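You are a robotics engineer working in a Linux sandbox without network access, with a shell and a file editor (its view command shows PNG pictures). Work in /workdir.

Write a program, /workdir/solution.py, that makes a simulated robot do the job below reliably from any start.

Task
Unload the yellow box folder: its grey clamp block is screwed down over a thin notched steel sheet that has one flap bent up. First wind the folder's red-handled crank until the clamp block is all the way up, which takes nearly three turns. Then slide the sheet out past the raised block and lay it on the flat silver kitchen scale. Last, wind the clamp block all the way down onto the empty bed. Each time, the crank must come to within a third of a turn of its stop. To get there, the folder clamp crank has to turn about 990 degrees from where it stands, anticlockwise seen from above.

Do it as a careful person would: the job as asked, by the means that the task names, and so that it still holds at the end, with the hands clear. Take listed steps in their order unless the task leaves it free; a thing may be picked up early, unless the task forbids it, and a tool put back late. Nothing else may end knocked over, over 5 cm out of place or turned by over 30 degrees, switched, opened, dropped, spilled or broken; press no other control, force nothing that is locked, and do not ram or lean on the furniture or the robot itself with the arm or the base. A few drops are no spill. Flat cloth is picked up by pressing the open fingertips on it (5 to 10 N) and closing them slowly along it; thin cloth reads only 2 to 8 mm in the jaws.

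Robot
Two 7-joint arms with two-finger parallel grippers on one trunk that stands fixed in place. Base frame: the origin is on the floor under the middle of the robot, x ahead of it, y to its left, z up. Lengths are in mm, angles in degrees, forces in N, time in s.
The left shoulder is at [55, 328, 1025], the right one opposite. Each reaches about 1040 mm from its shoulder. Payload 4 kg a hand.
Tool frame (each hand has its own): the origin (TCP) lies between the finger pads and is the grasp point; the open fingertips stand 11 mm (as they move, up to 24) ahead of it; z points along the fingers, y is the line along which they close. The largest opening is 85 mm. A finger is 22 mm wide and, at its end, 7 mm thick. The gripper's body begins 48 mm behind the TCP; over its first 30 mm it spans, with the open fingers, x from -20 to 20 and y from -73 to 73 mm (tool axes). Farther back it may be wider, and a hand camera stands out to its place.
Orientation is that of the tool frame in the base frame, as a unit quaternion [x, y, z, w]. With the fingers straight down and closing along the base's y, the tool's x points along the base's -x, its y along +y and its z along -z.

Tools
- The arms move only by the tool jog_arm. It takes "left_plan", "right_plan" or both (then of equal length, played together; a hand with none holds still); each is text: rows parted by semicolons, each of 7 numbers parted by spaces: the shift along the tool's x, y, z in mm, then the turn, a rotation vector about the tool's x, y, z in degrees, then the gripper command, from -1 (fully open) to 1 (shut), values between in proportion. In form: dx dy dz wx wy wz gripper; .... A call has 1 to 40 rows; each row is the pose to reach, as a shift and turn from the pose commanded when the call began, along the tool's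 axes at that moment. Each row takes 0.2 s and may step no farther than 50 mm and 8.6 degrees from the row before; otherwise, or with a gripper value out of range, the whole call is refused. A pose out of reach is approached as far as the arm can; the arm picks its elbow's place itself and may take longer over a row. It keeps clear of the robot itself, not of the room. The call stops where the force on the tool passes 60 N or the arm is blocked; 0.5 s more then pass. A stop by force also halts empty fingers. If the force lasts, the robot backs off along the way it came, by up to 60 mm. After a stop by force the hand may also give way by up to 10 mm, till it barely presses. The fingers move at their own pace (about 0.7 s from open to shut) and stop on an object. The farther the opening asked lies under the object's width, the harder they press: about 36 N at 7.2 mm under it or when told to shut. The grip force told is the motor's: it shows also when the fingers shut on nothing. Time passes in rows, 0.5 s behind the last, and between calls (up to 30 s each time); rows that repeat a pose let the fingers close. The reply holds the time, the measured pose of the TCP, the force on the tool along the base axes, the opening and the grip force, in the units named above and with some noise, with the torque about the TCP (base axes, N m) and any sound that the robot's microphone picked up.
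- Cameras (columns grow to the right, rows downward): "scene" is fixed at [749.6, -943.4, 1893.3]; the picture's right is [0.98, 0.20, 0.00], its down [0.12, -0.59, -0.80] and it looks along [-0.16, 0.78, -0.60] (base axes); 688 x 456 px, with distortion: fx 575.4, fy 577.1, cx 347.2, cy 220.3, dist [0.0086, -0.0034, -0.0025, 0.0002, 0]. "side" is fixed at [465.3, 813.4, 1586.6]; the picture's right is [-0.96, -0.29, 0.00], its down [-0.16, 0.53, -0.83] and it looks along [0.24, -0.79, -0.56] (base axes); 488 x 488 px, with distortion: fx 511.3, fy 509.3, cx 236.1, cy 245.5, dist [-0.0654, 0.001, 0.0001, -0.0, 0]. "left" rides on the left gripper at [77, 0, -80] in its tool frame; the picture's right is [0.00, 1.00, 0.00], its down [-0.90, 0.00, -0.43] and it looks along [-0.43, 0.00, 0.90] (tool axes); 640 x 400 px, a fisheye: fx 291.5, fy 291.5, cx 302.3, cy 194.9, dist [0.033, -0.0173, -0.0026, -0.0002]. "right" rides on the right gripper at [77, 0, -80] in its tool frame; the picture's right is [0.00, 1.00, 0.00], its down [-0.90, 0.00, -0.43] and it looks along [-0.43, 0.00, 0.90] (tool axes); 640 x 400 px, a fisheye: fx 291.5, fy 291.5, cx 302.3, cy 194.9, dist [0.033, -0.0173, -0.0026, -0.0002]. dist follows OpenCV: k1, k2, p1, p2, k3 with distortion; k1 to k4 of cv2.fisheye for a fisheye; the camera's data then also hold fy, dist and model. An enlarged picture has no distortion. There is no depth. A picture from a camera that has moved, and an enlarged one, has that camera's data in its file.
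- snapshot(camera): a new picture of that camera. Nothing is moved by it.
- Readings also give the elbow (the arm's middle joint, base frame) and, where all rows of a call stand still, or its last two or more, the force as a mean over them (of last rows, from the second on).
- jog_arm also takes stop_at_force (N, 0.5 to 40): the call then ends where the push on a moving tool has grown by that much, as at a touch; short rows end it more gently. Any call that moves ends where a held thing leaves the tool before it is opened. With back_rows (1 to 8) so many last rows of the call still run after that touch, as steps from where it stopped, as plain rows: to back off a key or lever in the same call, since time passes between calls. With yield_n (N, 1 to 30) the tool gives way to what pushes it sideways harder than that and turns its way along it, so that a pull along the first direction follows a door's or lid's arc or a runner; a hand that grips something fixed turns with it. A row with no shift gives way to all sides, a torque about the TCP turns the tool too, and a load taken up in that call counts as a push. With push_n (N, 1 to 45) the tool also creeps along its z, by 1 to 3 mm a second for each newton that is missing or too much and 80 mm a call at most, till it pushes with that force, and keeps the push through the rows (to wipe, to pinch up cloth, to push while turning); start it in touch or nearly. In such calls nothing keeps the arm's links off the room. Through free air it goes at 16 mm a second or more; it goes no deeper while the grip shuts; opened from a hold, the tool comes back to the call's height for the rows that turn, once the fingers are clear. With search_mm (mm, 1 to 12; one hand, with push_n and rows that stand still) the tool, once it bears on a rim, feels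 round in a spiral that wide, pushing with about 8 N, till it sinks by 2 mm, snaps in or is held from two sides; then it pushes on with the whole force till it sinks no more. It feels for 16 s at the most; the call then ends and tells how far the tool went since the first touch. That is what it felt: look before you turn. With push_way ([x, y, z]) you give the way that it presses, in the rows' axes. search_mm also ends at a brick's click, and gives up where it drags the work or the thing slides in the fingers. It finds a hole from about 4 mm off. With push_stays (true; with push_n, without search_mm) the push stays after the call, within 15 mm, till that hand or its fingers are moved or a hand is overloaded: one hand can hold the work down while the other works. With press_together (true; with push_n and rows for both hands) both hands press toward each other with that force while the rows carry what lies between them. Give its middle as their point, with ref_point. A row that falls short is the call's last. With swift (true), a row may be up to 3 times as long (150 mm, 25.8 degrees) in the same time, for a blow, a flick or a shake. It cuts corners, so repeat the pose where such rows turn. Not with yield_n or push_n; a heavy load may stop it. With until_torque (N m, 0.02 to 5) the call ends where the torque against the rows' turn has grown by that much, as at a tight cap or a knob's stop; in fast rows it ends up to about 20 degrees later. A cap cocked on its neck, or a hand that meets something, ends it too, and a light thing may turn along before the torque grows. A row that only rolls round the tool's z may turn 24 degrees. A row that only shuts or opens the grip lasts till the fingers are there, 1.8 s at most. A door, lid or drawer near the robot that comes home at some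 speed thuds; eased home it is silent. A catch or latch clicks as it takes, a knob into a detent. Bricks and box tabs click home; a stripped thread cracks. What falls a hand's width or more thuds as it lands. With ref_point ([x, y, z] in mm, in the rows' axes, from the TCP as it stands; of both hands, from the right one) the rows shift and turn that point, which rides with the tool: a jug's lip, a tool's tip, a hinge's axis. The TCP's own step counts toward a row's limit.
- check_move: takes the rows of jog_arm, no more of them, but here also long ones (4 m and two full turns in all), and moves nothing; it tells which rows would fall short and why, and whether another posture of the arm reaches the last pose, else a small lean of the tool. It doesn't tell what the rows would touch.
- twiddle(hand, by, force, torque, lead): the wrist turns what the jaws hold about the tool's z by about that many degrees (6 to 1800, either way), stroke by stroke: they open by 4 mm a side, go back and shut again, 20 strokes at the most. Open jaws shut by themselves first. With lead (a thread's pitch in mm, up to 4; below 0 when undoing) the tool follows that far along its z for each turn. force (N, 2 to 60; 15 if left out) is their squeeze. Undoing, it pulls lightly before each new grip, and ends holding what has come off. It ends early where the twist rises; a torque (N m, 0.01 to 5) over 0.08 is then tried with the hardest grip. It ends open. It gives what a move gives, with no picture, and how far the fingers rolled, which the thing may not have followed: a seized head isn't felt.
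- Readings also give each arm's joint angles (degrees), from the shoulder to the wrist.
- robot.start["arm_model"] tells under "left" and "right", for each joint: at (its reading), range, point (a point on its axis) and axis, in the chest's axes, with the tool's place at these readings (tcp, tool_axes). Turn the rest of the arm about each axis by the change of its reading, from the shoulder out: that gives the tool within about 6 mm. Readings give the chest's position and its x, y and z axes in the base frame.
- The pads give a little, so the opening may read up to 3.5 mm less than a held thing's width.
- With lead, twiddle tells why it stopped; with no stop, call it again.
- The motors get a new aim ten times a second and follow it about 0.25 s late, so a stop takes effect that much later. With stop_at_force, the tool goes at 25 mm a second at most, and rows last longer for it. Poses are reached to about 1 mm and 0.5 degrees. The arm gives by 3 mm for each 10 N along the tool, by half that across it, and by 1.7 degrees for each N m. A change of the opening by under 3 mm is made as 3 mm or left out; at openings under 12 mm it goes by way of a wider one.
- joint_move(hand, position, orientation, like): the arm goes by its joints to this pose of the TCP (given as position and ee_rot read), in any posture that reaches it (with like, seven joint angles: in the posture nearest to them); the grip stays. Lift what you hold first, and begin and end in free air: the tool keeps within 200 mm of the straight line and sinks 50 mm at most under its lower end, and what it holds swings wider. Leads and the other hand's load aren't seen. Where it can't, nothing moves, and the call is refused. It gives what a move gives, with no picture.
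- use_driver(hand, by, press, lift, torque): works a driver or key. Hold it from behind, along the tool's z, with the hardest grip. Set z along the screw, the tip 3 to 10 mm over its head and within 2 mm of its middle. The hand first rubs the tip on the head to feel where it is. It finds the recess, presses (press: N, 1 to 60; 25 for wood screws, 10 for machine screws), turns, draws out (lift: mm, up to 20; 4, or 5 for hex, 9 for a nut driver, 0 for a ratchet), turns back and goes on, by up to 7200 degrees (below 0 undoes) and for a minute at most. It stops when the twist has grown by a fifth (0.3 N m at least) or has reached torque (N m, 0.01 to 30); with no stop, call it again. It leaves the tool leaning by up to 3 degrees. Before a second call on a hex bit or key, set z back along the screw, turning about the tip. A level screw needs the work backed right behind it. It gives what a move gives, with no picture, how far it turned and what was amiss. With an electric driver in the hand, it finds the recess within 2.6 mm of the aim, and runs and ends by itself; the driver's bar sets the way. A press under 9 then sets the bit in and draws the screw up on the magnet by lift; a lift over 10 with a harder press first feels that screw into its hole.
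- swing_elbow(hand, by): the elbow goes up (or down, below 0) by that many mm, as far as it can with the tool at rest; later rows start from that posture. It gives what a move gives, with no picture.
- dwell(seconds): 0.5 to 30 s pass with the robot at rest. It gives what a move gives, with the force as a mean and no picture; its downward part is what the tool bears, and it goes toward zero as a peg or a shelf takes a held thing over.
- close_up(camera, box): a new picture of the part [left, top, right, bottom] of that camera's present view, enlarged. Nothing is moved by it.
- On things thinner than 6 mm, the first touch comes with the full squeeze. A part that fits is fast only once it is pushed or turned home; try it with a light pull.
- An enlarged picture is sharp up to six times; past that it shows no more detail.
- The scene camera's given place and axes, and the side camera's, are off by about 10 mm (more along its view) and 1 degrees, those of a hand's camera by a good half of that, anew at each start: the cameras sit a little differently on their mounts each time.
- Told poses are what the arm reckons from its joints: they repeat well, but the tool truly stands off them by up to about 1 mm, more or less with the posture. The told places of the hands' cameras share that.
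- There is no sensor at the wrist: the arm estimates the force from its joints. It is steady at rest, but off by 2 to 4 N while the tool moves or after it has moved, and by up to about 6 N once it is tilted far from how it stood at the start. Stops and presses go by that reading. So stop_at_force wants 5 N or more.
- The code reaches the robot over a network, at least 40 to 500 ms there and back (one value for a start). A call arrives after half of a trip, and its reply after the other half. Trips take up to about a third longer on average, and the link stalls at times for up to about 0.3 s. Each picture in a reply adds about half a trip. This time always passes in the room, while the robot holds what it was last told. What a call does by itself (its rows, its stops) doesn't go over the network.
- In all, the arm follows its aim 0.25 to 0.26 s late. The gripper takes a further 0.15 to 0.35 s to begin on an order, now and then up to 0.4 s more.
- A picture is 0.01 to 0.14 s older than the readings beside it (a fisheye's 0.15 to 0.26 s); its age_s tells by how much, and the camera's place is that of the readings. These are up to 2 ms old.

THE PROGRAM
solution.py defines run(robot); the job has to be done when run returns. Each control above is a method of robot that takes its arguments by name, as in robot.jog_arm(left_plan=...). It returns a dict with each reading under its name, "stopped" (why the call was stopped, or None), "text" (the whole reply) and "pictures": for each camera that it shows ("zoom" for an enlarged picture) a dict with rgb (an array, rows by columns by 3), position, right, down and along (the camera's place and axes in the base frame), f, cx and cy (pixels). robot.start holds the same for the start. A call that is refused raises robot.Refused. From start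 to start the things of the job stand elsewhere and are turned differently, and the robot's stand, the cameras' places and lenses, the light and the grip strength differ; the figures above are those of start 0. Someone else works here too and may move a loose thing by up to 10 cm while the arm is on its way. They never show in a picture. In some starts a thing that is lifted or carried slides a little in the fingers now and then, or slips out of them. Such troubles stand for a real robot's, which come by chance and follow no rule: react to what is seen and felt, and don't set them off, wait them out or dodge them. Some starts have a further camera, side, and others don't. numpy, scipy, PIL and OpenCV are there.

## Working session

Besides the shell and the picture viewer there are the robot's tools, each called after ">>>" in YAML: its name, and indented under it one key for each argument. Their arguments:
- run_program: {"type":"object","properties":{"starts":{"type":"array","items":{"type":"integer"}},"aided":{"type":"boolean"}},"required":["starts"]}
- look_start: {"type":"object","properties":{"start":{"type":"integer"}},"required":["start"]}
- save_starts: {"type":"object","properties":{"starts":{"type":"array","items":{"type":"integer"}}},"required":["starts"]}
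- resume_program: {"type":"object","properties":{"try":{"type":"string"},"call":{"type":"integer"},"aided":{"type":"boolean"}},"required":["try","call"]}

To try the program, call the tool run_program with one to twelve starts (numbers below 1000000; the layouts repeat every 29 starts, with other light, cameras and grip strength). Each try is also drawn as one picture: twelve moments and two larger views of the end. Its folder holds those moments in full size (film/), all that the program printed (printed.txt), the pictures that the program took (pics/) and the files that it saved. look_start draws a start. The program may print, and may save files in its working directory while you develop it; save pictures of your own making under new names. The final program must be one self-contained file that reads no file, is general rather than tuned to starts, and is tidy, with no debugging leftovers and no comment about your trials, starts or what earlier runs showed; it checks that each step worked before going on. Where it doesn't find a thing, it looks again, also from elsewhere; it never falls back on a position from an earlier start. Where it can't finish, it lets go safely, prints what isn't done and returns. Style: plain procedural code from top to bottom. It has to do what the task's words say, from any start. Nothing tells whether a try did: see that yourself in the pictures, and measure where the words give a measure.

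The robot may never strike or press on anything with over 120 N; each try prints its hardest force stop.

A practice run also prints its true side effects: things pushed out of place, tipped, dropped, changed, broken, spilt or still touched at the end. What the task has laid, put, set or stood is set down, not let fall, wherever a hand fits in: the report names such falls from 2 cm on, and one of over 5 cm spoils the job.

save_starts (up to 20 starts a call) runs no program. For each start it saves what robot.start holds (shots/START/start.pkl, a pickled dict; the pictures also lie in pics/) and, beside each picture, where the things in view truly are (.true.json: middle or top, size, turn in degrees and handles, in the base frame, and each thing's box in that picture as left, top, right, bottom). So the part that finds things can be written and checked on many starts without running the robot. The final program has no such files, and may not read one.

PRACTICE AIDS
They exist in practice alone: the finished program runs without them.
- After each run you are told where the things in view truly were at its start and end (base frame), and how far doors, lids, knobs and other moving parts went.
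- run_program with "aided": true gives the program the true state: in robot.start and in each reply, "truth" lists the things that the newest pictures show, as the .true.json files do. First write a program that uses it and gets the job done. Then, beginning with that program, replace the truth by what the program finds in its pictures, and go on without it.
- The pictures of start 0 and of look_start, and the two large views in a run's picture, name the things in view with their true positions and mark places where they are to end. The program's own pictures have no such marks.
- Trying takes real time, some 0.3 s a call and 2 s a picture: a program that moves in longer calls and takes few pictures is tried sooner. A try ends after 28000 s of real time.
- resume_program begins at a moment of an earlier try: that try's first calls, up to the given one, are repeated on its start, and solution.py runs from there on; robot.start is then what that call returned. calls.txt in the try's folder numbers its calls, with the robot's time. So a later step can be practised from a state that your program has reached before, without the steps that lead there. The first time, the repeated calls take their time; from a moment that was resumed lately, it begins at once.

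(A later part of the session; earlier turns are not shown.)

```bash
cd /workdir; d=$(ls -d runs/* | tail -1); echo $d; cat $d/printed.txt | cut -c1-190 | head -70; ls $d/pics/*png
```

```text
runs/005_start0
grip t 13.5 [814.2, 330.4, 1190.1] F [1.4, 2.8, 2.0] M [-0.35, 0.38, -0.42] w 23.1 35.0 q [2.8, 26.6, 5.2, 69.1, -6.0, 29.9, 4.6] None
45 -2.5 d -4.6 rad 5.2 tan -4.7 z 0.8 [ 1.5 -2.6 -1.2] 23.1 34.9 15.1
90 -3.0 d 3.3 rad 2.2 tan -11.1 z 0.6 [ 3.7 -0.4 -0.6] 22.8 35.3 16.7
135 -2.1 d 10.4 rad -4.9 tan -7.6 z -0.4 [ 2.7  1.6 -0.7] 22.8 35.8 18.3
180 -8.2 d 16.7 rad -0.3 tan -12.0 z 0.1 [-0.7  9.4 -0.9] 22.8 36.0 19.9
225 -5.8 d 9.7 rad 1.4 tan -10.0 z -0.6 [-3.6  4.8 -0.8] 22.8 35.7 21.5
270 -5.2 d 0.4 rad -1.8 tan -9.1 z -0.2 [-4.4  0.1 -0.5] 23.1 35.8 23.1
315 -4.4 d -6.8 rad -1.5 tan -3.2 z 1.8 [-2.3 -4.1 -0.8] 23.1 35.3 24.7
360 -7.9 d -12.0 rad 7.0 tan -8.6 z 1.0 [  2.  -10.3  -0.7] 23.1 34.6 26.3
405 -2.1 d -6.4 rad 5.0 tan -2.6 z -0.4 [ 2.3 -2.  -0.8] 23.1 34.4 27.9
450 -1.7 d 1.5 rad 0.6 tan -8.7 z 0.0 [ 3.5 -0.5 -0.5] 23.1 36.0 29.5
495 -1.8 d 10.4 rad -4.3 tan -6.4 z 1.2 [ 2.7  1.3 -0.5] 22.8 35.3 31.1
540 -8.0 d 17.2 rad -1.2 tan -11.1 z -0.4 [-1.2  9.4 -0.7] 22.8 35.9 32.7
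585 -5.9 d 9.4 rad 0.8 tan -10.4 z 0.7 [-3.3  5.1 -0.6] 22.8 35.8 34.4
630 -4.9 d 1.4 rad -1.2 tan -8.3 z -0.2 [-4.4  0.  -0.6] 22.8 35.2 36.0
675 -5.2 d -7.5 rad 0.4 tan -5.4 z -0.4 [-2.6 -4.9 -0.4] 23.1 34.4 37.6
720 -7.0 d -11.9 rad 11.4 tan -6.5 z 0.3 [ 1.9 -9.4 -0.4] 23.1 34.7 39.2
765 -1.7 d -5.9 rad 6.9 tan -7.7 z 2.1 [ 1.8 -1.8 -0.6] 23.1 35.0 40.8
810 -1.4 d 2.4 rad 1.8 tan -8.5 z 1.5 [ 2.6 -0.4  0. ] 23.1 35.6 42.4
855 -1.2 d 10.0 rad -4.0 tan -10.1 z 0.7 [ 2.1  0.8 -0.4] 22.8 35.7 44.0
900 -7.8 d 17.0 rad -1.1 tan -10.9 z 0.9 [-1.   9.1 -0.5] 22.8 36.3 45.6
945 -6.3 d 9.8 rad -0.8 tan -9.8 z 1.5 [-3.7  5.5 -0.6] 22.8 35.5 47.2
STOP stopped in row 5 (left hand): the force on the tool changed by as much as was asked; the commanded pose now lies on the row's line, as far along as the tool got
1005 -15.0 d -0.8 rad -4.2 tan -1.4 z -0.3 [-18.2  -2.7  -0.8] 23.1 35.7 51.2
pre t 58.0 [600.9, 421.0, 1033.5] F [0.2, 2.0, 1.8] M [-0.23, 0.04, -0.19] w 29.6 0.1 q [-53.9, 15.9, -45.3, 119.3, -59.2, -0.3, 73.9] None
at t 61.6 [656.7, 419.5, 990.2] F [0.9, 2.9, 0.5] M [-0.35, 0.08, -0.35] w 29.6 0.1 q [-47.7, 29.2, -46.0, 114.2, -54.5, -10.6, 73.3] None
shut t 63.1 [656.1, 420.5, 990.4] F [1.0, 3.2, 1.6] M [-0.24, 0.27, -0.45] w 0.9 28.1 q [-49.1, 29.9, -48.0, 114.7, -52.9, -12.0, 72.6] None
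lift t 64.2 [655.5, 422.4, 991.8] F [-0.1, 1.6, -0.5] M [0.07, -0.09, -0.24] w 1.2 28.7 q [-48.6, 29.2, -46.9, 114.5, -53.6, -11.2, 73.0] None
pull t 65.8 [613.7, 421.8, 994.0] F [-0.1, 3.4, -0.1] M [-0.03, 0.12, -0.39] w 1.2 28.0 q [-57.8, 27.1, -55.4, 121.2, -48.0, -13.2, 68.1] None
[{'name': 'notched steel blank', 'centre': [638.0, 332.0, 963.0], 'size': [180.0, 110.0, 1.0], 'yaw': 90.0, 'tilt': 1, 'foot_top_z': [962.0, 965.0]}]
pull t 67.4 [571.9, 421.2, 992.9] F [0.5, 1.6, 0.9] M [0.06, 0.16, -0.13] w 1.2 27.9 q [-67.2, 25.0, -63.2, 127.3, -43.9, -13.8, 63.6] None
[{'name': 'notched steel blank', 'centre': [596.0, 331.0, 963.0], 'size': [180.0, 110.0, 1.0], 'yaw': 90.0, 'tilt': 1, 'foot_top_z': [962.0, 964.0]}]
pull t 69.0 [529.8, 422.3, 993.4] F [0.3, 1.3, -1.5] M [0.11, 0.12, -0.26] w 1.2 28.0 q [-80.2, 25.0, -74.5, 133.5, -40.2, -15.2, 62.4] None
[{'name': 'notched steel blank', 'centre': [554.0, 333.0, 963.0], 'size': [180.0, 110.0, 1.0], 'yaw': 90.0, 'tilt': 0, 'foot_top_z': [962.0, 964.0]}]
up t 70.3 [529.8, 422.2, 1017.7] F [1.4, 2.8, -0.9] M [-0.06, 0.11, -0.47] w 1.2 28.3 q [-85.4, 19.2, -76.7, 130.9, -41.4, -7.3, 61.6] None
[{'name': 'notched steel blank', 'centre': [554.0, 332.0, 987.0], 'size': [180.0, 110.0, 1.0], 'yaw': 90.0, 'tilt': 0, 'foot_top_z': [986.0, 988.0]}]
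side t 74.7 [529.8, 92.3, 1017.2] F [0.7, 3.1, 0.1] M [-0.19, 0.17, -0.39] w 1.2 28.1 q [-0.1, 27.1, -62.0, 118.7, -87.3, -59.8, 63.9] None
[{'name': 'notched steel blank', 'centre': [554.0, 3.0, 987.0], 'size': [180.0, 110.0, 1.0], 'yaw': 90.0, 'tilt': 1, 'foot_top_z': [986.0, 988.0]}]
{'name': 'kitchen scale', 'centre': [710.0, -130.0, 869.0], 'size': [170.0, 220.0, 18.0], 'yaw': 0.0, 'tilt': 0, 'foot_top_z': [860.0, 878.0]}
over t 78.2 [724.2, -31.4, 938.3] F [0.4, 2.7, -1.3] M [-0.15, 0.0, -0.31] w 1.2 28.3 q [-3.1, 54.4, -53.5, 88.0, -76.5, -25.1, 109.1] None
[{'name': 'notched steel blank', 'centre': [693.0, -118.0, 907.0], 'size': [180.0, 110.0, 1.0], 'yaw': 55.0, 'tilt': 0, 'foot_top_z': [906.0, 909.0]}]
down10 t 79.9 [725.0, -29.5, 916.8] F [2.0, 3.2, 0.7] M [-0.1, 0.24, -0.34] w 1.2 28.0 q [-2.7, 56.1, -52.3, 88.1, -73.8, -24.7, 106.7] None
[{'name': 'notched steel blank', 'centre': [693.0, -117.0, 886.0], 'size': [180.0, 110.0, 1.0], 'yaw': 55.0, 'tilt': 1, 'foot_top_z': [885.0, 888.0]}]
down5 t 80.7 [723.9, -31.3, 913.8] F [1.2, 2.5, 1.9] M [0.23, 0.39, -0.33] w 1.2 28.5 q [-2.7, 56.6, -52.6, 88.9, -70.0, -25.2, 103.4] None
[{'name': 'notched steel blank', 'centre': [693.0, -119.0, 883.0], 'size': [180.0, 110.0, 1.0], 'yaw': 55.0, 'tilt': 0, 'foot_top_z': [882.0, 885.0]}]
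down2 t 81.5 [725.7, -30.0, 910.4] F [-0.1, 2.0, 3.4] M [0.33, 0.22, -0.08] w 1.2 28.5 q [-2.8, 57.0, -52.5, 88.8, -69.1, -25.1, 102.9] None
[{'name': 'notched steel blank', 'centre': [694.0, -118.0, 880.0], 'size': [180.0, 110.0, 1.0], 'yaw': 55.0, 'tilt': 0, 'foot_top_z': [879.0, 881.0]}]
down0 t 82.4 [724.4, -31.1, 908.4] F [2.3, 2.3, 1.4] M [-0.07, 0.26, -0.25] w 0.9 27.8 q [-2.9, 57.3, -52.7, 89.1, -68.1, -25.2, 101.9] None
[{'name': 'notched steel blank', 'centre': [693.0, -119.0, 879.0], 'size': [180.0, 110.0, 1.0], 'yaw': 55.0, 'tilt': 0, 'foot_top_z': [878.0, 879.0]}]
down-2 t 83.2 [725.4, -30.4, 908.4] F [-0.9, 4.3, 4.2] M [-0.38, 0.03, -0.32] w 0.9 28.5 q [-3.3, 57.6, -53.2, 88.6, -69.9, -24.9, 104.5] None
[{'name': 'notched steel blank', 'centre': [693.0, -118.0, 879.0], 'size': [180.0, 110.0, 1.0], 'yaw': 54.0, 'tilt': 0, 'foot_top_z': [878.0, 879.0]}]
down-4 t 84.0 [725.2, -30.5, 908.2] F [1.6, 2.8, 9.6] M [-0.17, 0.51, -0.43] w 0.9 28.1 q [-3.2, 57.6, -53.3, 88.9, -68.3, -25.6, 102.9] None
[{'name': 'notched steel blank', 'centre': [693.0, -118.0, 878.0], 'size': [180.0, 110.0, 1.0], 'yaw': 55.0, 'tilt': 0, 'foot_top_z': [878.0, 879.0]}]
open t 86.1 [724.9, -29.7, 902.5] F [0.2, 2.6, 5.2] M [-0.01, 0.08, -0.04] w 29.6 0.0 q [-2.7, 57.8, -52.6, 88.8, -68.7, -25.7, 102.4] None
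[{'name': 'notched steel blank', 'centre': [692.0, -119.0, 878.0], 'size': [180.0, 110.0, 1.0], 'yaw': 55.0, 'tilt': 0, 'foot_top_z': [878.0, 879.0]}]
grip t 95.3 [728.5, 256.9, 1213.4] F [-0.2, 3.0, 1.1] M [-0.53, -0.14, -0.49] w 23.1 35.7 q [-33.0, 30.0, -72.0, 81.1, -110.0, -48.3, 126.3] None
945 1.4 d 12.0 rad -4.3 tan 4.0 z 0.1 [ 1.1 -1.3  0. ] 22.8 35.5 96.9
900 7.3 d 18.6 rad 5.4 tan 6.6 z 0.4 [-2.6 -9.   0.2] 22.8 35.4 98.5
855 3.2 d 11.0 rad 2.6 tan 2.5 z 1.8 [-1.9 -3.   0.1] 22.8 35.4 100.1
810 3.2 d 3.0 rad 0.7 tan 8.3 z 1.0 [-4.  -0.4  0.1] 23.1 35.0 101.8
765 3.0 d -5.6 rad -0.5 tan 6.3 z 1.2 [-2.5  2.3  0. ] 23.1 35.3 103.4
720 8.7 d -11.4 rad 3.5 tan 11.1 z 2.9 [ 1.4 10.7  0.4] 23.1 34.6 105.0
675 2.8 d -5.5 rad 3.6 tan 7.8 z 3.8 [ 2.4  2.4 -0.1] 23.1 34.9 106.6
630 2.3 d 2.9 rad -0.1 tan 9.1 z 3.0 [3.1 0.  0.1] 23.1 36.0 108.2
585 0.9 d 10.5 rad -4.6 tan 4.6 z 1.1 [ 1.6 -1.  -0.2] 22.8 35.7 109.8
540 6.2 d 16.7 rad 0.1 tan 5.9 z 0.6 [-1.7 -7.5 -0.1] 22.8 36.5 111.4
495 3.2 d 10.7 rad -0.1 tan 4.2 z 0.7 [-1.6 -2.9 -0.1] 22.8 36.3 113.0
450 3.2 d 2.1 rad 0.6 tan 7.9 z -0.3 [-3.1 -0.5 -0.4] 23.1 36.1 114.7
405 3.3 d -5.6 rad -0.7 tan 5.1 z 0.2 [-2.5  2.5 -0.2] 23.1 34.7 116.3
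360 8.7 d -11.4 rad 4.1 tan 10.2 z 1.4 [ 1.4 10.8 -0.2] 23.1 34.8 117.9
runs/005_start0/pics/000_left.png
runs/005_start0/pics/000_right.png
runs/005_start0/pics/000_scene.png
runs/005_start0/pics/000_side.png
runs/005_start0/pics/040_left.png
runs/005_start0/pics/042_left.png
runs/005_start0/pics/045_left.png
runs/005_start0/pics/051_left.png
runs/005_start0/pics/053_left.png
runs/005_start0/pics/056_left.png
runs/005_start0/pics/057_scene.png
runs/005_start0/pics/059_left.png
runs/005_start0/pics/070_left.png
```

>>> run_program:
  starts: [1,2,3,5,7,8,14,20]
  aided: true

```text
start 1: the program ran to its end; ended at 159 s after 86 calls; force stops 0; side effects: none; picture: runs/006_start1/film.png
truly, at the start (base frame, mm): folder clamp crank middle [719.0, 230.0, 1141.0], turned to 90.0 degrees (shut 0.0, open 1080.0); notched steel blank middle [630.0, 230.0, 961.0], turned 90.0 degrees; kitchen scale middle [660.0, -230.0, 869.0], turned 0.0 degrees; long flap middle [552.0, 230.0, 961.0], turned to 0.0 degrees (shut 0.0, open 90.0); folder apron lever middle [540.0, 230.0, 942.0], turned to -0.0 degrees (shut 0.0, open 93.0); end flap middle [630.0, 320.0, 984.0], turned to 90.0 degrees (shut 0.0, open 90.0); folder clamp finger middle [678.0, 230.0, 989.0], slid to 2.0 (shut 0.0, open 24.0); end flap middle [630.0, 117.0, 961.0], turned to 1.0 degrees (shut 0.0, open 90.0); long flap middle [709.0, 230.0, 962.0], turned to 3.2 degrees (shut 0.0, open 90.0); kitchen scale tare button middle [715.0, -316.0, 879.0], slid to -0.0 (shut 0.0, open 2.0)
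truly, at the end (base frame, mm): folder clamp crank middle [682.0, 193.0, 1139.0], turned to 0.4 degrees (shut 0.0, open 1080.0); notched steel blank middle [643.0, -221.0, 878.0], turned 55.0 degrees; kitchen scale middle [660.0, -230.0, 869.0], turned 0.0 degrees; folder clamp finger middle [678.0, 230.0, 987.0], slid to 0.0 (shut 0.0, open 24.0); folder apron lever middle [540.0, 230.0, 942.0], turned to -0.0 degrees (shut 0.0, open 93.0); end flap middle [578.0, -314.0, 879.0], turned to 1.0 degrees (shut 0.0, open 90.0); long flap middle [579.0, -176.0, 878.0], turned to -0.0 degrees (shut 0.0, open 90.0); long flap middle [708.0, -265.0, 880.0], turned to 3.2 degrees (shut 0.0, open 90.0); kitchen scale tare button middle [715.0, -316.0, 879.0], slid to -0.0 (shut 0.0, open 2.0); end flap middle [694.0, -147.0, 902.0], turned to 89.8 degrees (shut 0.0, open 90.0)
truly, parts that move: folder clamp crank turns from 0 (shut) to 1080 (open) degrees: 90 at the start, 0 to 1080 on the way, 0.4 at the end; long flap turns from 0 (shut) to 90 (open) degrees: 0 at the start, 0 to 0 on the way, -0 at the end; folder apron lever turns from 0 (shut) to 93 (open) degrees: -0 at the start, -0 to -0 on the way, -0 at the end; end flap turns from 0 (shut) to 90 (open) degrees: 90 at the start, 90 to 90 on the way, 90 at the end; folder clamp finger slides from 0 (shut) to 24 (open) mm: 2 at the start, -0 to 24 on the way, 0 at the end; end flap turns from 0 (shut) to 90 (open) degrees: 1 at the start, 1 to 1 on the way, 1 at the end; long flap turns from 0 (shut) to 90 (open) degrees: 3.2 at the start, 3.2 to 3.2 on the way, 3.2 at the end; kitchen scale tare button slides from 0 (shut) to 2 (open) mm: -0 at the start, -0 to -0 on the way, -0 at the end
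19.2, 50.6, -33.1, 83.8, -87.2, -21.3, 101.8] None
[{'name': 'notched steel blank', 'centre': [645.0, -218.0, 878.0], 'size': [180.0, 110.0, 1.0], 'yaw': 55.0, 'tilt': 0, 'foot_top_z': [878.0, 879.0]}]
open t 98.1 [675.5, -130.2, 902.9] F [-0.9, -1.8, 3.8] M [0.37, 0.11, 0.34] w 29.6 0.0 q [19.5, 51.0, -32.9, 83.4, -88.2, -21.7, 102.8] None
[{'name': 'notched steel blank', 'centre': [643.0, -221.0, 878.0], 'size': [180.0, 110.0, 1.0], 'yaw': 55.0, 'tilt': 0, 'foot_top_z': [878.0, 879.0]}]
grip t 108.1 [679.8, 157.2, 1212.7] F [-1.2, -4.1, 1.0] M [0.48, -0.05, 0.31] w 22.8 43.6 q [-4.7, 14.9, -35.6, 85.9, -133.0, -36.2, 132.0] None
945 2.9 d 9.9 rad 1.8 tan 7.9 z 1.4 [ 3.5 -2.5 -0.5] 23.2 43.9 109.9
900 6.1 d 16.1 rad 4.1 tan 11.1 z 3.0 [-1.1 -7.  -0.2] 22.8 44.1 111.6
855 6.0 d 10.1 rad 0.1 tan 13.6 z 0.5 [-3.3 -5.5 -0.5] 22.8 43.8 117.3
810 3.1 d 1.5 rad -3.0 tan 8.9 z 1.9 [-1.6 -0.4 -0.8] 22.8 44.0 119.0
765 2.9 d -7.1 rad -2.8 tan 2.2 z 1.6 [-0.3  2.3 -0.9] 23.2 42.8 120.8
720 7.5 d -14.1 rad 7.4 tan 2.9 z 4.0 [ 4.1  9.2 -0.8] 23.6 41.7 122.5
675 1.7 d -8.9 rad 8.0 tan 2.8 z 2.1 [ 4.2  1.4 -1.1] 23.2 42.3 124.3
630 0.7 d -0.7 rad 6.3 tan 6.9 z 1.5 [ 3.7 -0.3 -0.8] 23.2 43.1 126.0
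585 0.4 d 8.8 rad 0.2 tan 6.4 z 0.5 [ 2.7 -0.2 -0.5] 22.8 43.9 127.8
540 4.1 d 15.5 rad -0.8 tan 10.3 z 1.3 [-0.5 -4.6 -0.4] 22.8 43.4 129.5
495 5.7 d 10.9 rad 2.8 tan 13.9 z 1.5 [-3.1 -5.4 -0.8] 22.8 43.9 131.3
450 3.6 d 0.6 rad -4.4 tan 7.2 z 1.7 [-1.7 -0.4 -0.7] 22.8 43.6 133.0
405 3.6 d -8.4 rad -2.4 tan 2.8 z 0.9 [-0.1  2.8 -0.7] 23.2 43.4 134.7
360 8.4 d -15.4 rad 6.9 tan 5.6 z 0.9 [ 5.4 10.  -0.8] 24.4 40.4 136.4
315 0.3 d -9.8 rad 6.4 tan -0.1 z 2.8 [ 4.  -0.2 -0.5] 23.2 42.6 138.3
270 0.1 d -2.2 rad 6.1 tan 6.7 z 1.3 [ 4.2 -0.4 -0.4] 23.2 43.5 140.0
225 -1.0 d 6.1 rad 0.1 tan 9.1 z 1.6 [ 3.4  0.7 -0.3] 22.8 43.5 141.7
180 3.9 d 13.7 rad -4.9 tan 10.1 z 1.4 [ 1.3 -4.8 -0.1] 22.8 43.6 143.5
135 5.7 d 10.1 rad 1.3 tan 12.2 z 0.2 [-2.3 -5.4 -0.3] 22.8 43.9 145.2
90 4.0 d -0.1 rad -3.0 tan 8.0 z 2.5 [-1.  -0.7 -0.3] 22.8 43.7 147.0
45 4.5 d -9.5 rad -2.7 tan 3.1 z 1.0 [ 0.1  3.4 -0.6] 23.2 42.4 148.8
0 7.8 d -17.1 rad 12.3 tan 3.5 z 1.6 [ 7.1  9.2 -1.1] 25.2 39.0 150.6
-45 -2.0 d -11.2 rad 9.5 tan 1.1 z 1.2 [ 3.4 -2.3  0.2] 23.2 43.2 152.3
STOP stopped in row 5 (left hand): the force on the tool changed by as much as was asked; the commanded pose now lies on the row's line, as far along as the tool got
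-105 15.0 d -4.1 rad 5.4 tan 1.6 z 1.0 [28.2 -3.1  0.6] 23.6 43.0 156.1

start 2: the program ran to its end; ended at 141 s after 86 calls; force stops 0; side effects: none; picture: runs/006_start2/film.png
truly, at the start (base frame, mm): folder clamp crank middle [719.0, 180.0, 1141.0], turned to 90.0 degrees (shut 0.0, open 1080.0); notched steel blank middle [630.0, 180.0, 961.0], turned 90.0 degrees; kitchen scale middle [660.0, -280.0, 869.0], turned 0.0 degrees; long flap middle [552.0, 180.0, 961.0], turned to 0.0 degrees (shut 0.0, open 90.0); folder apron lever middle [540.0, 180.0, 942.0], turned to -0.0 degrees (shut 0.0, open 93.0); end flap middle [630.0, 270.0, 984.0], turned to 90.0 degrees (shut 0.0, open 90.0); folder clamp finger middle [678.0, 180.0, 989.0], slid to 2.0 (shut 0.0, open 24.0); long flap middle [709.0, 180.0, 962.0], turned to 3.2 degrees (shut 0.0, open 90.0); end flap middle [630.0, 67.0, 961.0], turned to 1.0 degrees (shut 0.0, open 90.0); kitchen scale tare button middle [715.0, -366.0, 879.0], slid to -0.0 (shut 0.0, open 2.0)
truly, at the end (base frame, mm): folder clamp crank middle [682.0, 143.0, 1139.0], turned to 0.1 degrees (shut 0.0, open 1080.0); notched steel blank middle [641.0, -271.0, 878.0], turned 55.0 degrees; kitchen scale middle [660.0, -280.0, 869.0], turned 0.0 degrees; folder clamp finger middle [678.0, 180.0, 987.0], slid to 0.0 (shut 0.0, open 24.0); folder apron lever middle [540.0, 180.0, 942.0], turned to -0.0 degrees (shut 0.0, open 93.0); end flap middle [577.0, -364.0, 879.0], turned to 1.0 degrees (shut 0.0, open 90.0); long flap middle [576.0, -226.0, 878.0], turned to -0.0 degrees (shut 0.0, open 90.0); end flap middle [692.0, -197.0, 902.0], turned to 89.9 degrees (shut 0.0, open 90.0); long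 flap middle [706.0, -315.0, 880.0], turned to 3.2 degrees (shut 0.0, open 90.0); kitchen scale tare button middle [715.0, -366.0, 879.0], slid to -0.0 (shut 0.0, open 2.0)
truly, parts that move: folder clamp crank turns from 0 (shut) to 1080 (open) degrees: 90 at the start, -0 to 1080 on the way, 0.1 at the end; long flap turns from 0 (shut) to 90 (open) degrees: 0 at the start, 0 to 0 on the way, -0 at the end; folder apron lever turns from 0 (shut) to 93 (open) degrees: -0 at the start, -0 to -0 on the way, -0 at the end; end flap turns from 0 (shut) to 90 (open) degrees: 90 at the start, 90 to 90 on the way, 90 at the end; folder clamp finger slides from 0 (shut) to 24 (open) mm: 2 at the start, -0 to 24 on the way, 0 at the end; long flap turns from 0 (shut) to 90 (open) degrees: 3.2 at the start, 3.2 to 3.2 on the way, 3.2 at the end; end flap turns from 0 (shut) to 90 (open) degrees: 1 at the start, 1 to 1 on the way, 1 at the end; kitchen scale tare button slides from 0 (shut) to 2 (open) mm: -0 at the start, -0 to -0 on the way, -0 at the end
M [0.26, 0.93, 0.05] w 0.9 33.1 q [16.7, 61.0, -53.7, 75.4, 98.2, 38.4, -70.5] None
[{'name': 'notched steel blank', 'centre': [643.0, -268.0, 878.0], 'size': [180.0, 110.0, 1.0], 'yaw': 55.0, 'tilt': 0, 'foot_top_z': [878.0, 879.0]}]
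open t 88.0 [675.5, -179.4, 902.7] F [0.9, -0.1, 6.1] M [0.37, 0.47, 0.34] w 29.9 0.0 q [16.9, 61.4, -53.5, 74.7, 96.7, 38.6, -69.0] None
[{'name': 'notched steel blank', 'centre': [641.0, -271.0, 878.0], 'size': [180.0, 110.0, 1.0], 'yaw': 55.0, 'tilt': 0, 'foot_top_z': [878.0, 879.0]}]
grip t 99.0 [680.0, 106.6, 1213.2] F [-0.5, -2.2, 4.2] M [0.01, 0.8, -0.16] w 22.9 40.3 q [-13.8, 25.7, -64.5, 82.1, 69.4, 50.5, -61.6] None
945 1.8 d 9.7 rad 0.4 tan 8.9 z 4.5 [ 2.3 -1.9  0. ] 23.1 40.9 100.5
900 3.5 d 15.8 rad 1.5 tan 6.7 z 5.6 [-0.9 -4.2  0.2] 22.9 41.2 102.1
855 4.5 d 10.6 rad 1.8 tan 10.6 z 3.9 [-2.5 -4.5  0. ] 22.9 40.6 103.7
810 3.4 d 2.0 rad -1.0 tan 5.2 z 3.9 [-1.6 -0.8 -0.1] 22.9 40.6 105.2
765 3.6 d -7.3 rad -2.7 tan 5.9 z 5.0 [-0.9  2.2  0. ] 23.1 39.7 106.8
720 7.2 d -14.4 rad 4.2 tan 6.8 z 4.1 [4.4 8.  0. ] 23.5 38.7 108.4
675 5.1 d -8.4 rad 6.6 tan 6.9 z 5.6 [6.3 4.  0. ] 23.1 40.7 110.0
630 1.6 d 0.1 rad 4.5 tan 6.2 z 4.1 [ 3.4 -0.9  0.2] 22.9 40.4 111.5
585 1.1 d 8.5 rad -3.4 tan 6.6 z 4.8 [ 2.6 -1.5 -0.1] 23.1 40.5 113.1
540 4.5 d 15.4 rad 1.3 tan 7.8 z 3.9 [-0.5 -5.7  0.1] 22.9 40.7 114.7
495 4.5 d 10.3 rad 1.8 tan 9.9 z 3.5 [-2.2 -4.7  0.3] 22.9 40.9 116.3
450 2.7 d 2.4 rad -2.3 tan 6.2 z 5.0 [-1.  -0.6  0.2] 22.9 40.5 117.8
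405 3.5 d -7.0 rad -2.8 tan 5.1 z 3.9 [-1.2  2.1  0.1] 23.1 39.6 119.4
360 7.3 d -14.3 rad 5.5 tan 6.1 z 5.2 [4.3 8.2 0.2] 23.5 38.4 121.0
315 4.4 d -8.4 rad 7.0 tan 7.8 z 5.2 [5.3 3.3 0. ] 23.1 39.5 122.5
270 2.1 d 2.0 rad 3.3 tan 5.6 z 3.9 [ 2.5 -0.5  0. ] 22.9 40.4 124.1
225 2.4 d 10.4 rad -1.1 tan 8.5 z 4.8 [ 2.7 -2.2  0.1] 23.1 40.3 125.7
180 5.1 d 16.2 rad 3.0 tan 8.1 z 5.2 [-1.3 -6.3  0.1] 22.9 41.2 127.3
135 5.1 d 9.6 rad 3.2 tan 9.5 z 5.4 [-1.6 -5.2  0.3] 22.9 40.7 128.8
90 3.8 d 0.1 rad -2.2 tan 6.2 z 5.4 [-0.7 -0.9  0.1] 23.1 41.0 130.4
45 4.1 d -7.7 rad -1.5 tan 5.4 z 4.1 [-0.4  2.7  0.1] 23.1 39.2 132.0
0 8.6 d -15.7 rad 8.1 tan 7.1 z 6.3 [5.6 9.9 0. ] 24.4 37.3 133.6
-45 2.9 d -10.0 rad 10.2 tan 6.4 z 4.9 [ 5.9  1.9 -0.1] 23.1 39.5 135.2
STOP stopped in row 5 (left hand): the force on the tool changed by as much as was asked; the commanded pose now lies on the row's line, as far along as the tool got
-105 15.0 d -0.6 rad 2.1 tan 5.2 z 4.0 [24.2 -3.3  0.4] 22.9 41.2 138.9

start 3: the program ran to its end; ended at 172 s after 86 calls; force stops 0; side effects: none; picture: runs/006_start3/film.png
truly, at the start (base frame, mm): folder clamp crank middle [869.0, 130.0, 1141.0], turned to 90.0 degrees (shut 0.0, open 1080.0); notched steel blank middle [780.0, 130.0, 961.0], turned 90.0 degrees; kitchen scale middle [810.0, -330.0, 869.0], turned 0.0 degrees; folder apron lever middle [690.0, 130.0, 942.0], turned to -0.0 degrees (shut 0.0, open 93.0); long flap middle [702.0, 130.0, 961.0], turned to 0.0 degrees (shut 0.0, open 90.0); end flap middle [780.0, 220.0, 984.0], turned to 90.0 degrees (shut 0.0, open 90.0)
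truly, at the end (base frame, mm): folder clamp crank middle [832.0, 93.0, 1139.0], turned to 0.1 degrees (shut 0.0, open 1080.0); notched steel blank middle [786.0, -319.0, 878.0], turned 57.0 degrees; kitchen scale middle [810.0, -330.0, 869.0], turned 0.0 degrees; folder clamp finger middle [828.0, 130.0, 987.0], slid to 0.0 (shut 0.0, open 24.0); folder apron lever middle [690.0, 130.0, 942.0], turned to -0.0 degrees (shut 0.0, open 93.0); long flap middle [721.0, -276.0, 878.0], turned to -0.0 degrees (shut 0.0, open 90.0); end flap middle [724.0, -414.0, 879.0], turned to 1.0 degrees (shut 0.0, open 90.0)
truly, parts that move: folder clamp crank turns from 0 (shut) to 1080 (open) degrees: 90 at the start, 0.1 to 1079.8 on the way, 0.1 at the end; folder apron lever turns from 0 (shut) to 93 (open) degrees: -0 at the start, -0 to -0 on the way, -0 at the end; long flap turns from 0 (shut) to 90 (open) degrees: 0 at the start, 0 to 0 on the way, -0 at the end; end flap turns from 0 (shut) to 90 (open) degrees: 90 at the start, 1 to 90 on the way, 1 at the end; folder clamp finger slides from 0 (shut) to 24 (open) mm: 2 at the start, 0 to 24 on the way, 0 at the end; end flap turns from 0 (shut) to 90 (open) degrees: 90 at the start, 90 to 90 on the way, 90 at the end; long flap turns from 0 (shut) to 90 (open) degrees: 3.2 at the start, 3.2 to 3.2 on the way, 3.2 at the end; end flap turns from 0 (shut) to 90 (open) degrees: 1 at the start, 1 to 1 on the way, 1 at the end
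.04, -0.14] w 1.2 20.7 q [31.9, 69.1, -15.6, 41.7, 43.5, 13.9, -31.3] None
[{'name': 'notched steel blank', 'centre': [793.0, -319.0, 878.0], 'size': [180.0, 110.0, 1.0], 'yaw': 55.0, 'tilt': 0, 'foot_top_z': [878.0, 879.0]}]
open t 107.7 [826.8, -227.3, 900.5] F [1.1, 0.5, 7.9] M [-0.17, 0.08, -0.05] w 30.4 0.0 q [32.1, 70.0, -15.6, 40.5, 42.9, 15.7, -30.6] None
[{'name': 'notched steel blank', 'centre': [786.0, -319.0, 878.0], 'size': [180.0, 110.0, 1.0], 'yaw': 57.0, 'tilt': 0, 'foot_top_z': [878.0, 879.0]}]
grip t 119.9 [831.6, 57.9, 1213.8] F [0.5, 2.8, 1.0] M [-0.09, 0.21, -0.37] w 22.8 27.5 q [28.5, 38.2, 9.5, 45.4, 11.6, 43.9, -21.2] None
945 0.6 d 8.3 rad -5.5 tan 3.1 z 0.8 [2.7 0.  0.8] 23.2 28.0 121.8
900 5.1 d 15.0 rad -1.4 tan 3.5 z -0.5 [ 0.1 -5.7  0.7] 22.8 27.8 123.7
855 6.1 d 10.9 rad 6.1 tan 5.9 z 0.6 [-3.7 -5.   0.8] 22.8 28.4 125.6
810 3.5 d 1.7 rad 3.5 tan 5.8 z 0.0 [-1.1  0.   0.6] 23.2 28.1 127.5
765 2.9 d -7.3 rad 2.3 tan 6.4 z 0.3 [0.4 2.8 0.6] 23.2 26.5 129.5
720 4.0 d -12.8 rad 10.2 tan 5.2 z 2.0 [4.  5.  0.5] 22.8 27.2 131.4
675 0.6 d -7.8 rad 0.4 tan 4.4 z 1.3 [ 1.7  1.  -0.1] 23.2 26.1 133.5
630 -0.9 d -2.3 rad -0.7 tan 5.7 z 0.0 [ 2.9  0.2 -0.1] 23.2 27.2 135.3
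585 -0.7 d 6.3 rad -5.3 tan 3.6 z 0.0 [ 3.7  0.8 -0.3] 23.2 28.0 137.3
540 3.5 d 13.2 rad -4.7 tan 2.4 z -0.2 [ 1.7 -4.  -0.2] 22.8 27.6 139.2
495 6.7 d 10.2 rad 3.0 tan 6.2 z 0.4 [-3.  -5.9 -0.2] 22.8 28.0 141.2
450 3.7 d 0.6 rad 3.4 tan 5.9 z 0.3 [-1.   0.  -0.3] 23.2 27.8 143.1
405 3.4 d -7.9 rad 0.7 tan 6.8 z 0.3 [-0.1  3.  -0.4] 23.2 27.0 145.0
360 3.7 d -12.8 rad 6.4 tan 4.5 z 0.2 [3.9 4.7 0.1] 22.8 26.5 146.9
315 1.6 d -8.0 rad 2.2 tan 6.4 z 0.8 [ 2.9  1.6 -0.1] 23.2 26.7 148.8
270 -0.9 d -2.5 rad -0.8 tan 4.9 z 0.4 [ 3.1  0.3 -0.3] 23.2 27.7 150.7
225 -1.3 d 5.3 rad -5.1 tan 2.8 z -0.1 [ 3.7  1.5 -0.4] 23.2 28.0 152.7
180 3.3 d 12.3 rad -6.1 tan 3.0 z 1.0 [ 2.7 -3.4 -0.3] 22.8 27.3 154.6
135 6.3 d 9.5 rad 3.0 tan 6.3 z 0.3 [-2.4 -5.5 -0.2] 22.8 28.3 156.5
90 3.5 d 1.2 rad 2.2 tan 4.5 z 1.4 [-0.6 -0.1 -0.2] 23.2 27.9 158.4
45 3.0 d -7.1 rad 0.4 tan 5.9 z 0.8 [ 0.2  2.7 -0.2] 23.2 26.8 160.4
0 3.7 d -12.4 rad 3.5 tan 5.3 z 0.1 [ 3.5  4.8 -0.2] 22.8 26.6 162.2
-45 2.1 d -8.4 rad 1.8 tan 5.9 z 0.1 [ 3.3  2.2 -0.4] 23.2 27.2 164.2
STOP stopped in row 5 (left hand): the force on the tool changed by as much as was asked; the commanded pose now lies on the row's line, as far along as the tool got
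-105 15.1 d 0.2 rad -2.3 tan -0.8 z 0.3 [23.4 -2.4  0. ] 22.8 28.0 168.2

start 5: the program ran to its end; ended at 168 s after 86 calls; force stops 0; side effects: none; picture: runs/006_start5/film.png
truly, at the start (base frame, mm): folder clamp crank middle [819.0, 180.0, 1141.0], turned to 90.0 degrees (shut 0.0, open 1080.0); notched steel blank middle [730.0, 180.0, 961.0], turned 90.0 degrees; kitchen scale middle [760.0, -280.0, 869.0], turned 0.0 degrees; long flap middle [652.0, 180.0, 961.0], turned to 0.0 degrees (shut 0.0, open 90.0); folder apron lever middle [640.0, 180.0, 942.0], turned to -0.0 degrees (shut 0.0, open 93.0); end flap middle [730.0, 270.0, 984.0], turned to 90.0 degrees (shut 0.0, open 90.0)
truly, at the end (base frame, mm): folder clamp crank middle [782.0, 143.0, 1139.0], turned to 0.2 degrees (shut 0.0, open 1080.0); notched steel blank middle [743.0, -270.0, 878.0], turned 55.0 degrees; kitchen scale middle [760.0, -280.0, 869.0], turned 0.0 degrees; folder clamp finger middle [778.0, 180.0, 987.0], slid to 0.0 (shut 0.0, open 24.0); folder apron lever middle [640.0, 180.0, 942.0], turned to -0.0 degrees (shut 0.0, open 93.0); end flap middle [677.0, -363.0, 879.0], turned to 1.0 degrees (shut 0.0, open 90.0); long flap middle [679.0, -225.0, 878.0], turned to -0.0 degrees (shut 0.0, open 90.0)
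truly, parts that move: folder clamp crank turns from 0 (shut) to 1080 (open) degrees: 90 at the start, 0.1 to 1079.9 on the way, 0.2 at the end; long flap turns from 0 (shut) to 90 (open) degrees: 0 at the start, 0 to 0 on the way, -0 at the end; folder apron lever turns from 0 (shut) to 93 (open) degrees: -0 at the start, -0 to -0 on the way, -0 at the end; end flap turns from 0 (shut) to 90 (open) degrees: 90 at the start, 1 to 90 on the way, 1 at the end; folder clamp finger slides from 0 (shut) to 24 (open) mm: 2 at the start, 0 to 24 on the way, 0 at the end; end flap turns from 0 (shut) to 90 (open) degrees: 90 at the start, 90 to 90 on the way, 90 at the end; long flap turns from 0 (shut) to 90 (open) degrees: 3.2 at the start, 3.2 to 3.2 on the way, 3.2 at the end; end flap turns from 0 (shut) to 90 (open) degrees: 1 at the start, 1 to 1 on the way, 1 at the end
 1.2 14.8 q [22.9, 61.9, -30.3, 62.1, 86.7, 17.3, -66.0] None
[{'name': 'notched steel blank', 'centre': [743.0, -269.0, 878.0], 'size': [180.0, 110.0, 1.0], 'yaw': 55.0, 'tilt': 0, 'foot_top_z': [878.0, 879.0]}]
open t 106.0 [774.9, -182.1, 902.5] F [-0.4, -0.9, -1.7] M [0.0, -0.15, 0.05] w 30.0 0.1 q [23.4, 62.2, -29.8, 61.8, 86.5, 17.8, -66.2] None
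[{'name': 'notched steel blank', 'centre': [743.0, -270.0, 878.0], 'size': [180.0, 110.0, 1.0], 'yaw': 55.0, 'tilt': 0, 'foot_top_z': [878.0, 879.0]}]
grip t 116.8 [779.8, 107.5, 1212.8] F [-2.5, -2.6, 1.3] M [0.52, 0.19, -0.09] w 23.1 21.4 q [4.2, 30.9, -34.5, 63.5, 50.7, 43.9, -43.1] None
945 0.2 d 9.5 rad 2.0 tan 4.8 z -0.4 [ 1.7  0.1 -0.1] 23.1 22.0 118.7
900 2.2 d 15.5 rad 0.4 tan 6.1 z 1.4 [-0.4 -1.9 -0.1] 22.8 21.2 120.6
855 2.2 d 10.4 rad 1.4 tan 5.7 z 0.7 [-0.4 -1.5 -0.3] 23.1 21.9 122.5
810 0.8 d 4.5 rad -2.6 tan 6.6 z -0.3 [-1.2  0.5 -0.4] 22.8 21.9 124.4
765 -0.2 d -2.7 rad -8.2 tan 2.5 z 0.5 [-1.5 -0.1 -0.6] 23.1 21.9 126.3
720 4.6 d -9.7 rad -3.7 tan 2.8 z 1.5 [ 0.7  5.5 -0.5] 22.8 20.6 128.2
675 5.1 d -5.9 rad 3.1 tan 4.8 z 2.3 [ 4.   4.7 -0.6] 23.1 21.2 130.1
630 1.0 d 0.7 rad 4.0 tan 3.9 z 0.3 [ 2.2  0.4 -0.3] 22.8 22.2 132.0
585 -0.7 d 8.3 rad 1.1 tan 3.1 z 1.3 [ 1.9  1.  -0.2] 22.8 22.6 133.9
540 3.0 d 15.2 rad 1.0 tan 6.1 z 1.5 [-0.1 -2.9 -0.1] 22.8 21.6 135.8
495 3.2 d 11.9 rad 0.1 tan 7.1 z 0.3 [-1.9 -2.5 -0.5] 23.1 21.8 137.7
450 1.9 d 3.1 rad -2.1 tan 5.1 z -0.3 [-0.8  0.3 -0.8] 22.8 22.0 139.6
405 1.6 d -5.3 rad -3.7 tan 3.5 z 0.0 [-0.9  1.4 -1.2] 23.1 21.1 141.4
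360 5.0 d -10.8 rad 0.6 tan 2.2 z 1.0 [ 1.9  6.1 -0.9] 22.8 20.9 143.3
315 4.6 d -6.0 rad 5.4 tan 6.1 z 0.8 [ 4.   4.3 -0.9] 23.1 21.4 145.2
270 1.1 d 0.8 rad 3.1 tan 5.3 z 0.7 [ 2.   0.3 -1. ] 22.8 22.0 147.1
225 -1.0 d 8.2 rad 1.2 tan 4.0 z -0.7 [ 2.   1.2 -0.6] 22.8 22.1 149.0
180 2.7 d 14.7 rad -0.6 tan 6.2 z 1.8 [ 0.3 -2.7 -0.4] 22.8 22.0 150.9
135 2.5 d 11.2 rad 1.0 tan 6.2 z -0.1 [-1.2 -1.9 -0.7] 23.1 21.6 152.8
90 1.0 d 4.5 rad -1.2 tan 6.8 z 0.0 [-1.2  0.4 -0.9] 22.8 22.3 154.7
45 0.0 d -3.2 rad -4.0 tan 1.5 z 0.1 [-1.   0.3 -1.1] 23.1 21.4 156.6
0 4.5 d -10.6 rad 0.1 tan 2.0 z 1.7 [ 1.6  5.5 -0.7] 22.8 20.9 158.5
-45 4.1 d -6.2 rad 5.3 tan 5.3 z 0.6 [ 3.3  3.8 -0.9] 23.1 21.5 160.4
STOP stopped in row 5 (left hand): the force on the tool changed by as much as was asked; the commanded pose now lies on the row's line, as far along as the tool got
-105 15.1 d 4.3 rad 3.3 tan -1.7 z 0.6 [19.6 -2.1 -0.4] 22.8 22.0 164.5

start 7: the program ran to its end; ended at 144 s after 86 calls; force stops 0; side effects: none; picture: runs/006_start7/film.png
truly, at the start (base frame, mm): folder clamp crank middle [719.0, 330.0, 1141.0], turned to 90.0 degrees (shut 0.0, open 1080.0); notched steel blank middle [630.0, 330.0, 961.0], turned 90.0 degrees; kitchen scale middle [660.0, -130.0, 869.0], turned 0.0 degrees; long flap middle [552.0, 330.0, 961.0], turned to 0.0 degrees (shut 0.0, open 90.0); folder apron lever middle [540.0, 330.0, 942.0], turned to -0.0 degrees (shut 0.0, open 93.0); end flap middle [630.0, 420.0, 984.0], turned to 90.0 degrees (shut 0.0, open 90.0); end flap middle [630.0, 217.0, 961.0], turned to 1.0 degrees (shut 0.0, open 90.0); folder clamp finger middle [678.0, 330.0, 989.0], slid to 2.0 (shut 0.0, open 24.0); long flap middle [709.0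, 330.0, 962.0], turned to 3.2 degrees (shut 0.0, open 90.0); batch card middle [610.0, -590.0, 860.0], turned -90.0 degrees; kitchen scale tare button middle [715.0, -216.0, 879.0], slid to -0.0 (shut 0.0, open 2.0)
truly, at the end (base frame, mm): folder clamp crank middle [682.0, 293.0, 1139.0], turned to 0.1 degrees (shut 0.0, open 1080.0); notched steel blank middle [642.0, -121.0, 878.0], turned 55.0 degrees; kitchen scale middle [660.0, -130.0, 869.0], turned 0.0 degrees; folder clamp finger middle [678.0, 330.0, 987.0], slid to 0.0 (shut 0.0, open 24.0); folder apron lever middle [540.0, 330.0, 942.0], turned to -0.0 degrees (shut 0.0, open 93.0); end flap middle [577.0, -213.0, 879.0], turned to 1.0 degrees (shut 0.0, open 90.0); long flap middle [578.0, -75.0, 878.0], turned to -0.0 degrees (shut 0.0, open 90.0); batch card middle [610.0, -590.0, 860.0], turned -90.0 degrees; kitchen scale tare button middle [715.0, -216.0, 879.0], slid to -0.0 (shut 0.0, open 2.0); long flap middle [706.0, -166.0, 880.0], turned to 3.2 degrees (shut 0.0, open 90.0)
truly, parts that move: folder clamp crank turns from 0 (shut) to 1080 (open) degrees: 90 at the start, 0 to 1080 on the way, 0.1 at the end; long flap turns from 0 (shut) to 90 (open) degrees: 0 at the start, 0 to 0 on the way, -0 at the end; folder apron lever turns from 0 (shut) to 93 (open) degrees: -0 at the start, -0 to -0 on the way, -0 at the end; end flap turns from 0 (shut) to 90 (open) degrees: 90 at the start, 90 to 90 on the way, 90 at the end; end flap turns from 0 (shut) to 90 (open) degrees: 1 at the start, 1 to 1 on the way, 1 at the end; folder clamp finger slides from 0 (shut) to 24 (open) mm: 2 at the start, 0 to 24 on the way, 0 at the end; long flap turns from 0 (shut) to 90 (open) degrees: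 3.2 at the start, 3.2 to 3.2 on the way, 3.2 at the end; kitchen scale tare button slides from 0 (shut) to 2 (open) mm: -0 at the start, -0 to -0 on the way, -0 at the end
2, 8.0] M [-0.1, -0.03, 0.02] w 1.1 31.7 q [-4.3, 56.0, -58.8, 95.2, 108.3, 32.7, -76.3] None
[{'name': 'notched steel blank', 'centre': [643.0, -118.0, 878.0], 'size': [180.0, 110.0, 1.0], 'yaw': 55.0, 'tilt': 0, 'foot_top_z': [878.0, 879.0]}]
open t 89.7 [675.2, -30.7, 902.7] F [1.3, -0.7, 1.7] M [0.27, 0.15, 0.13] w 30.0 0.1 q [-4.1, 56.5, -58.4, 94.9, 107.9, 32.5, -76.0] None
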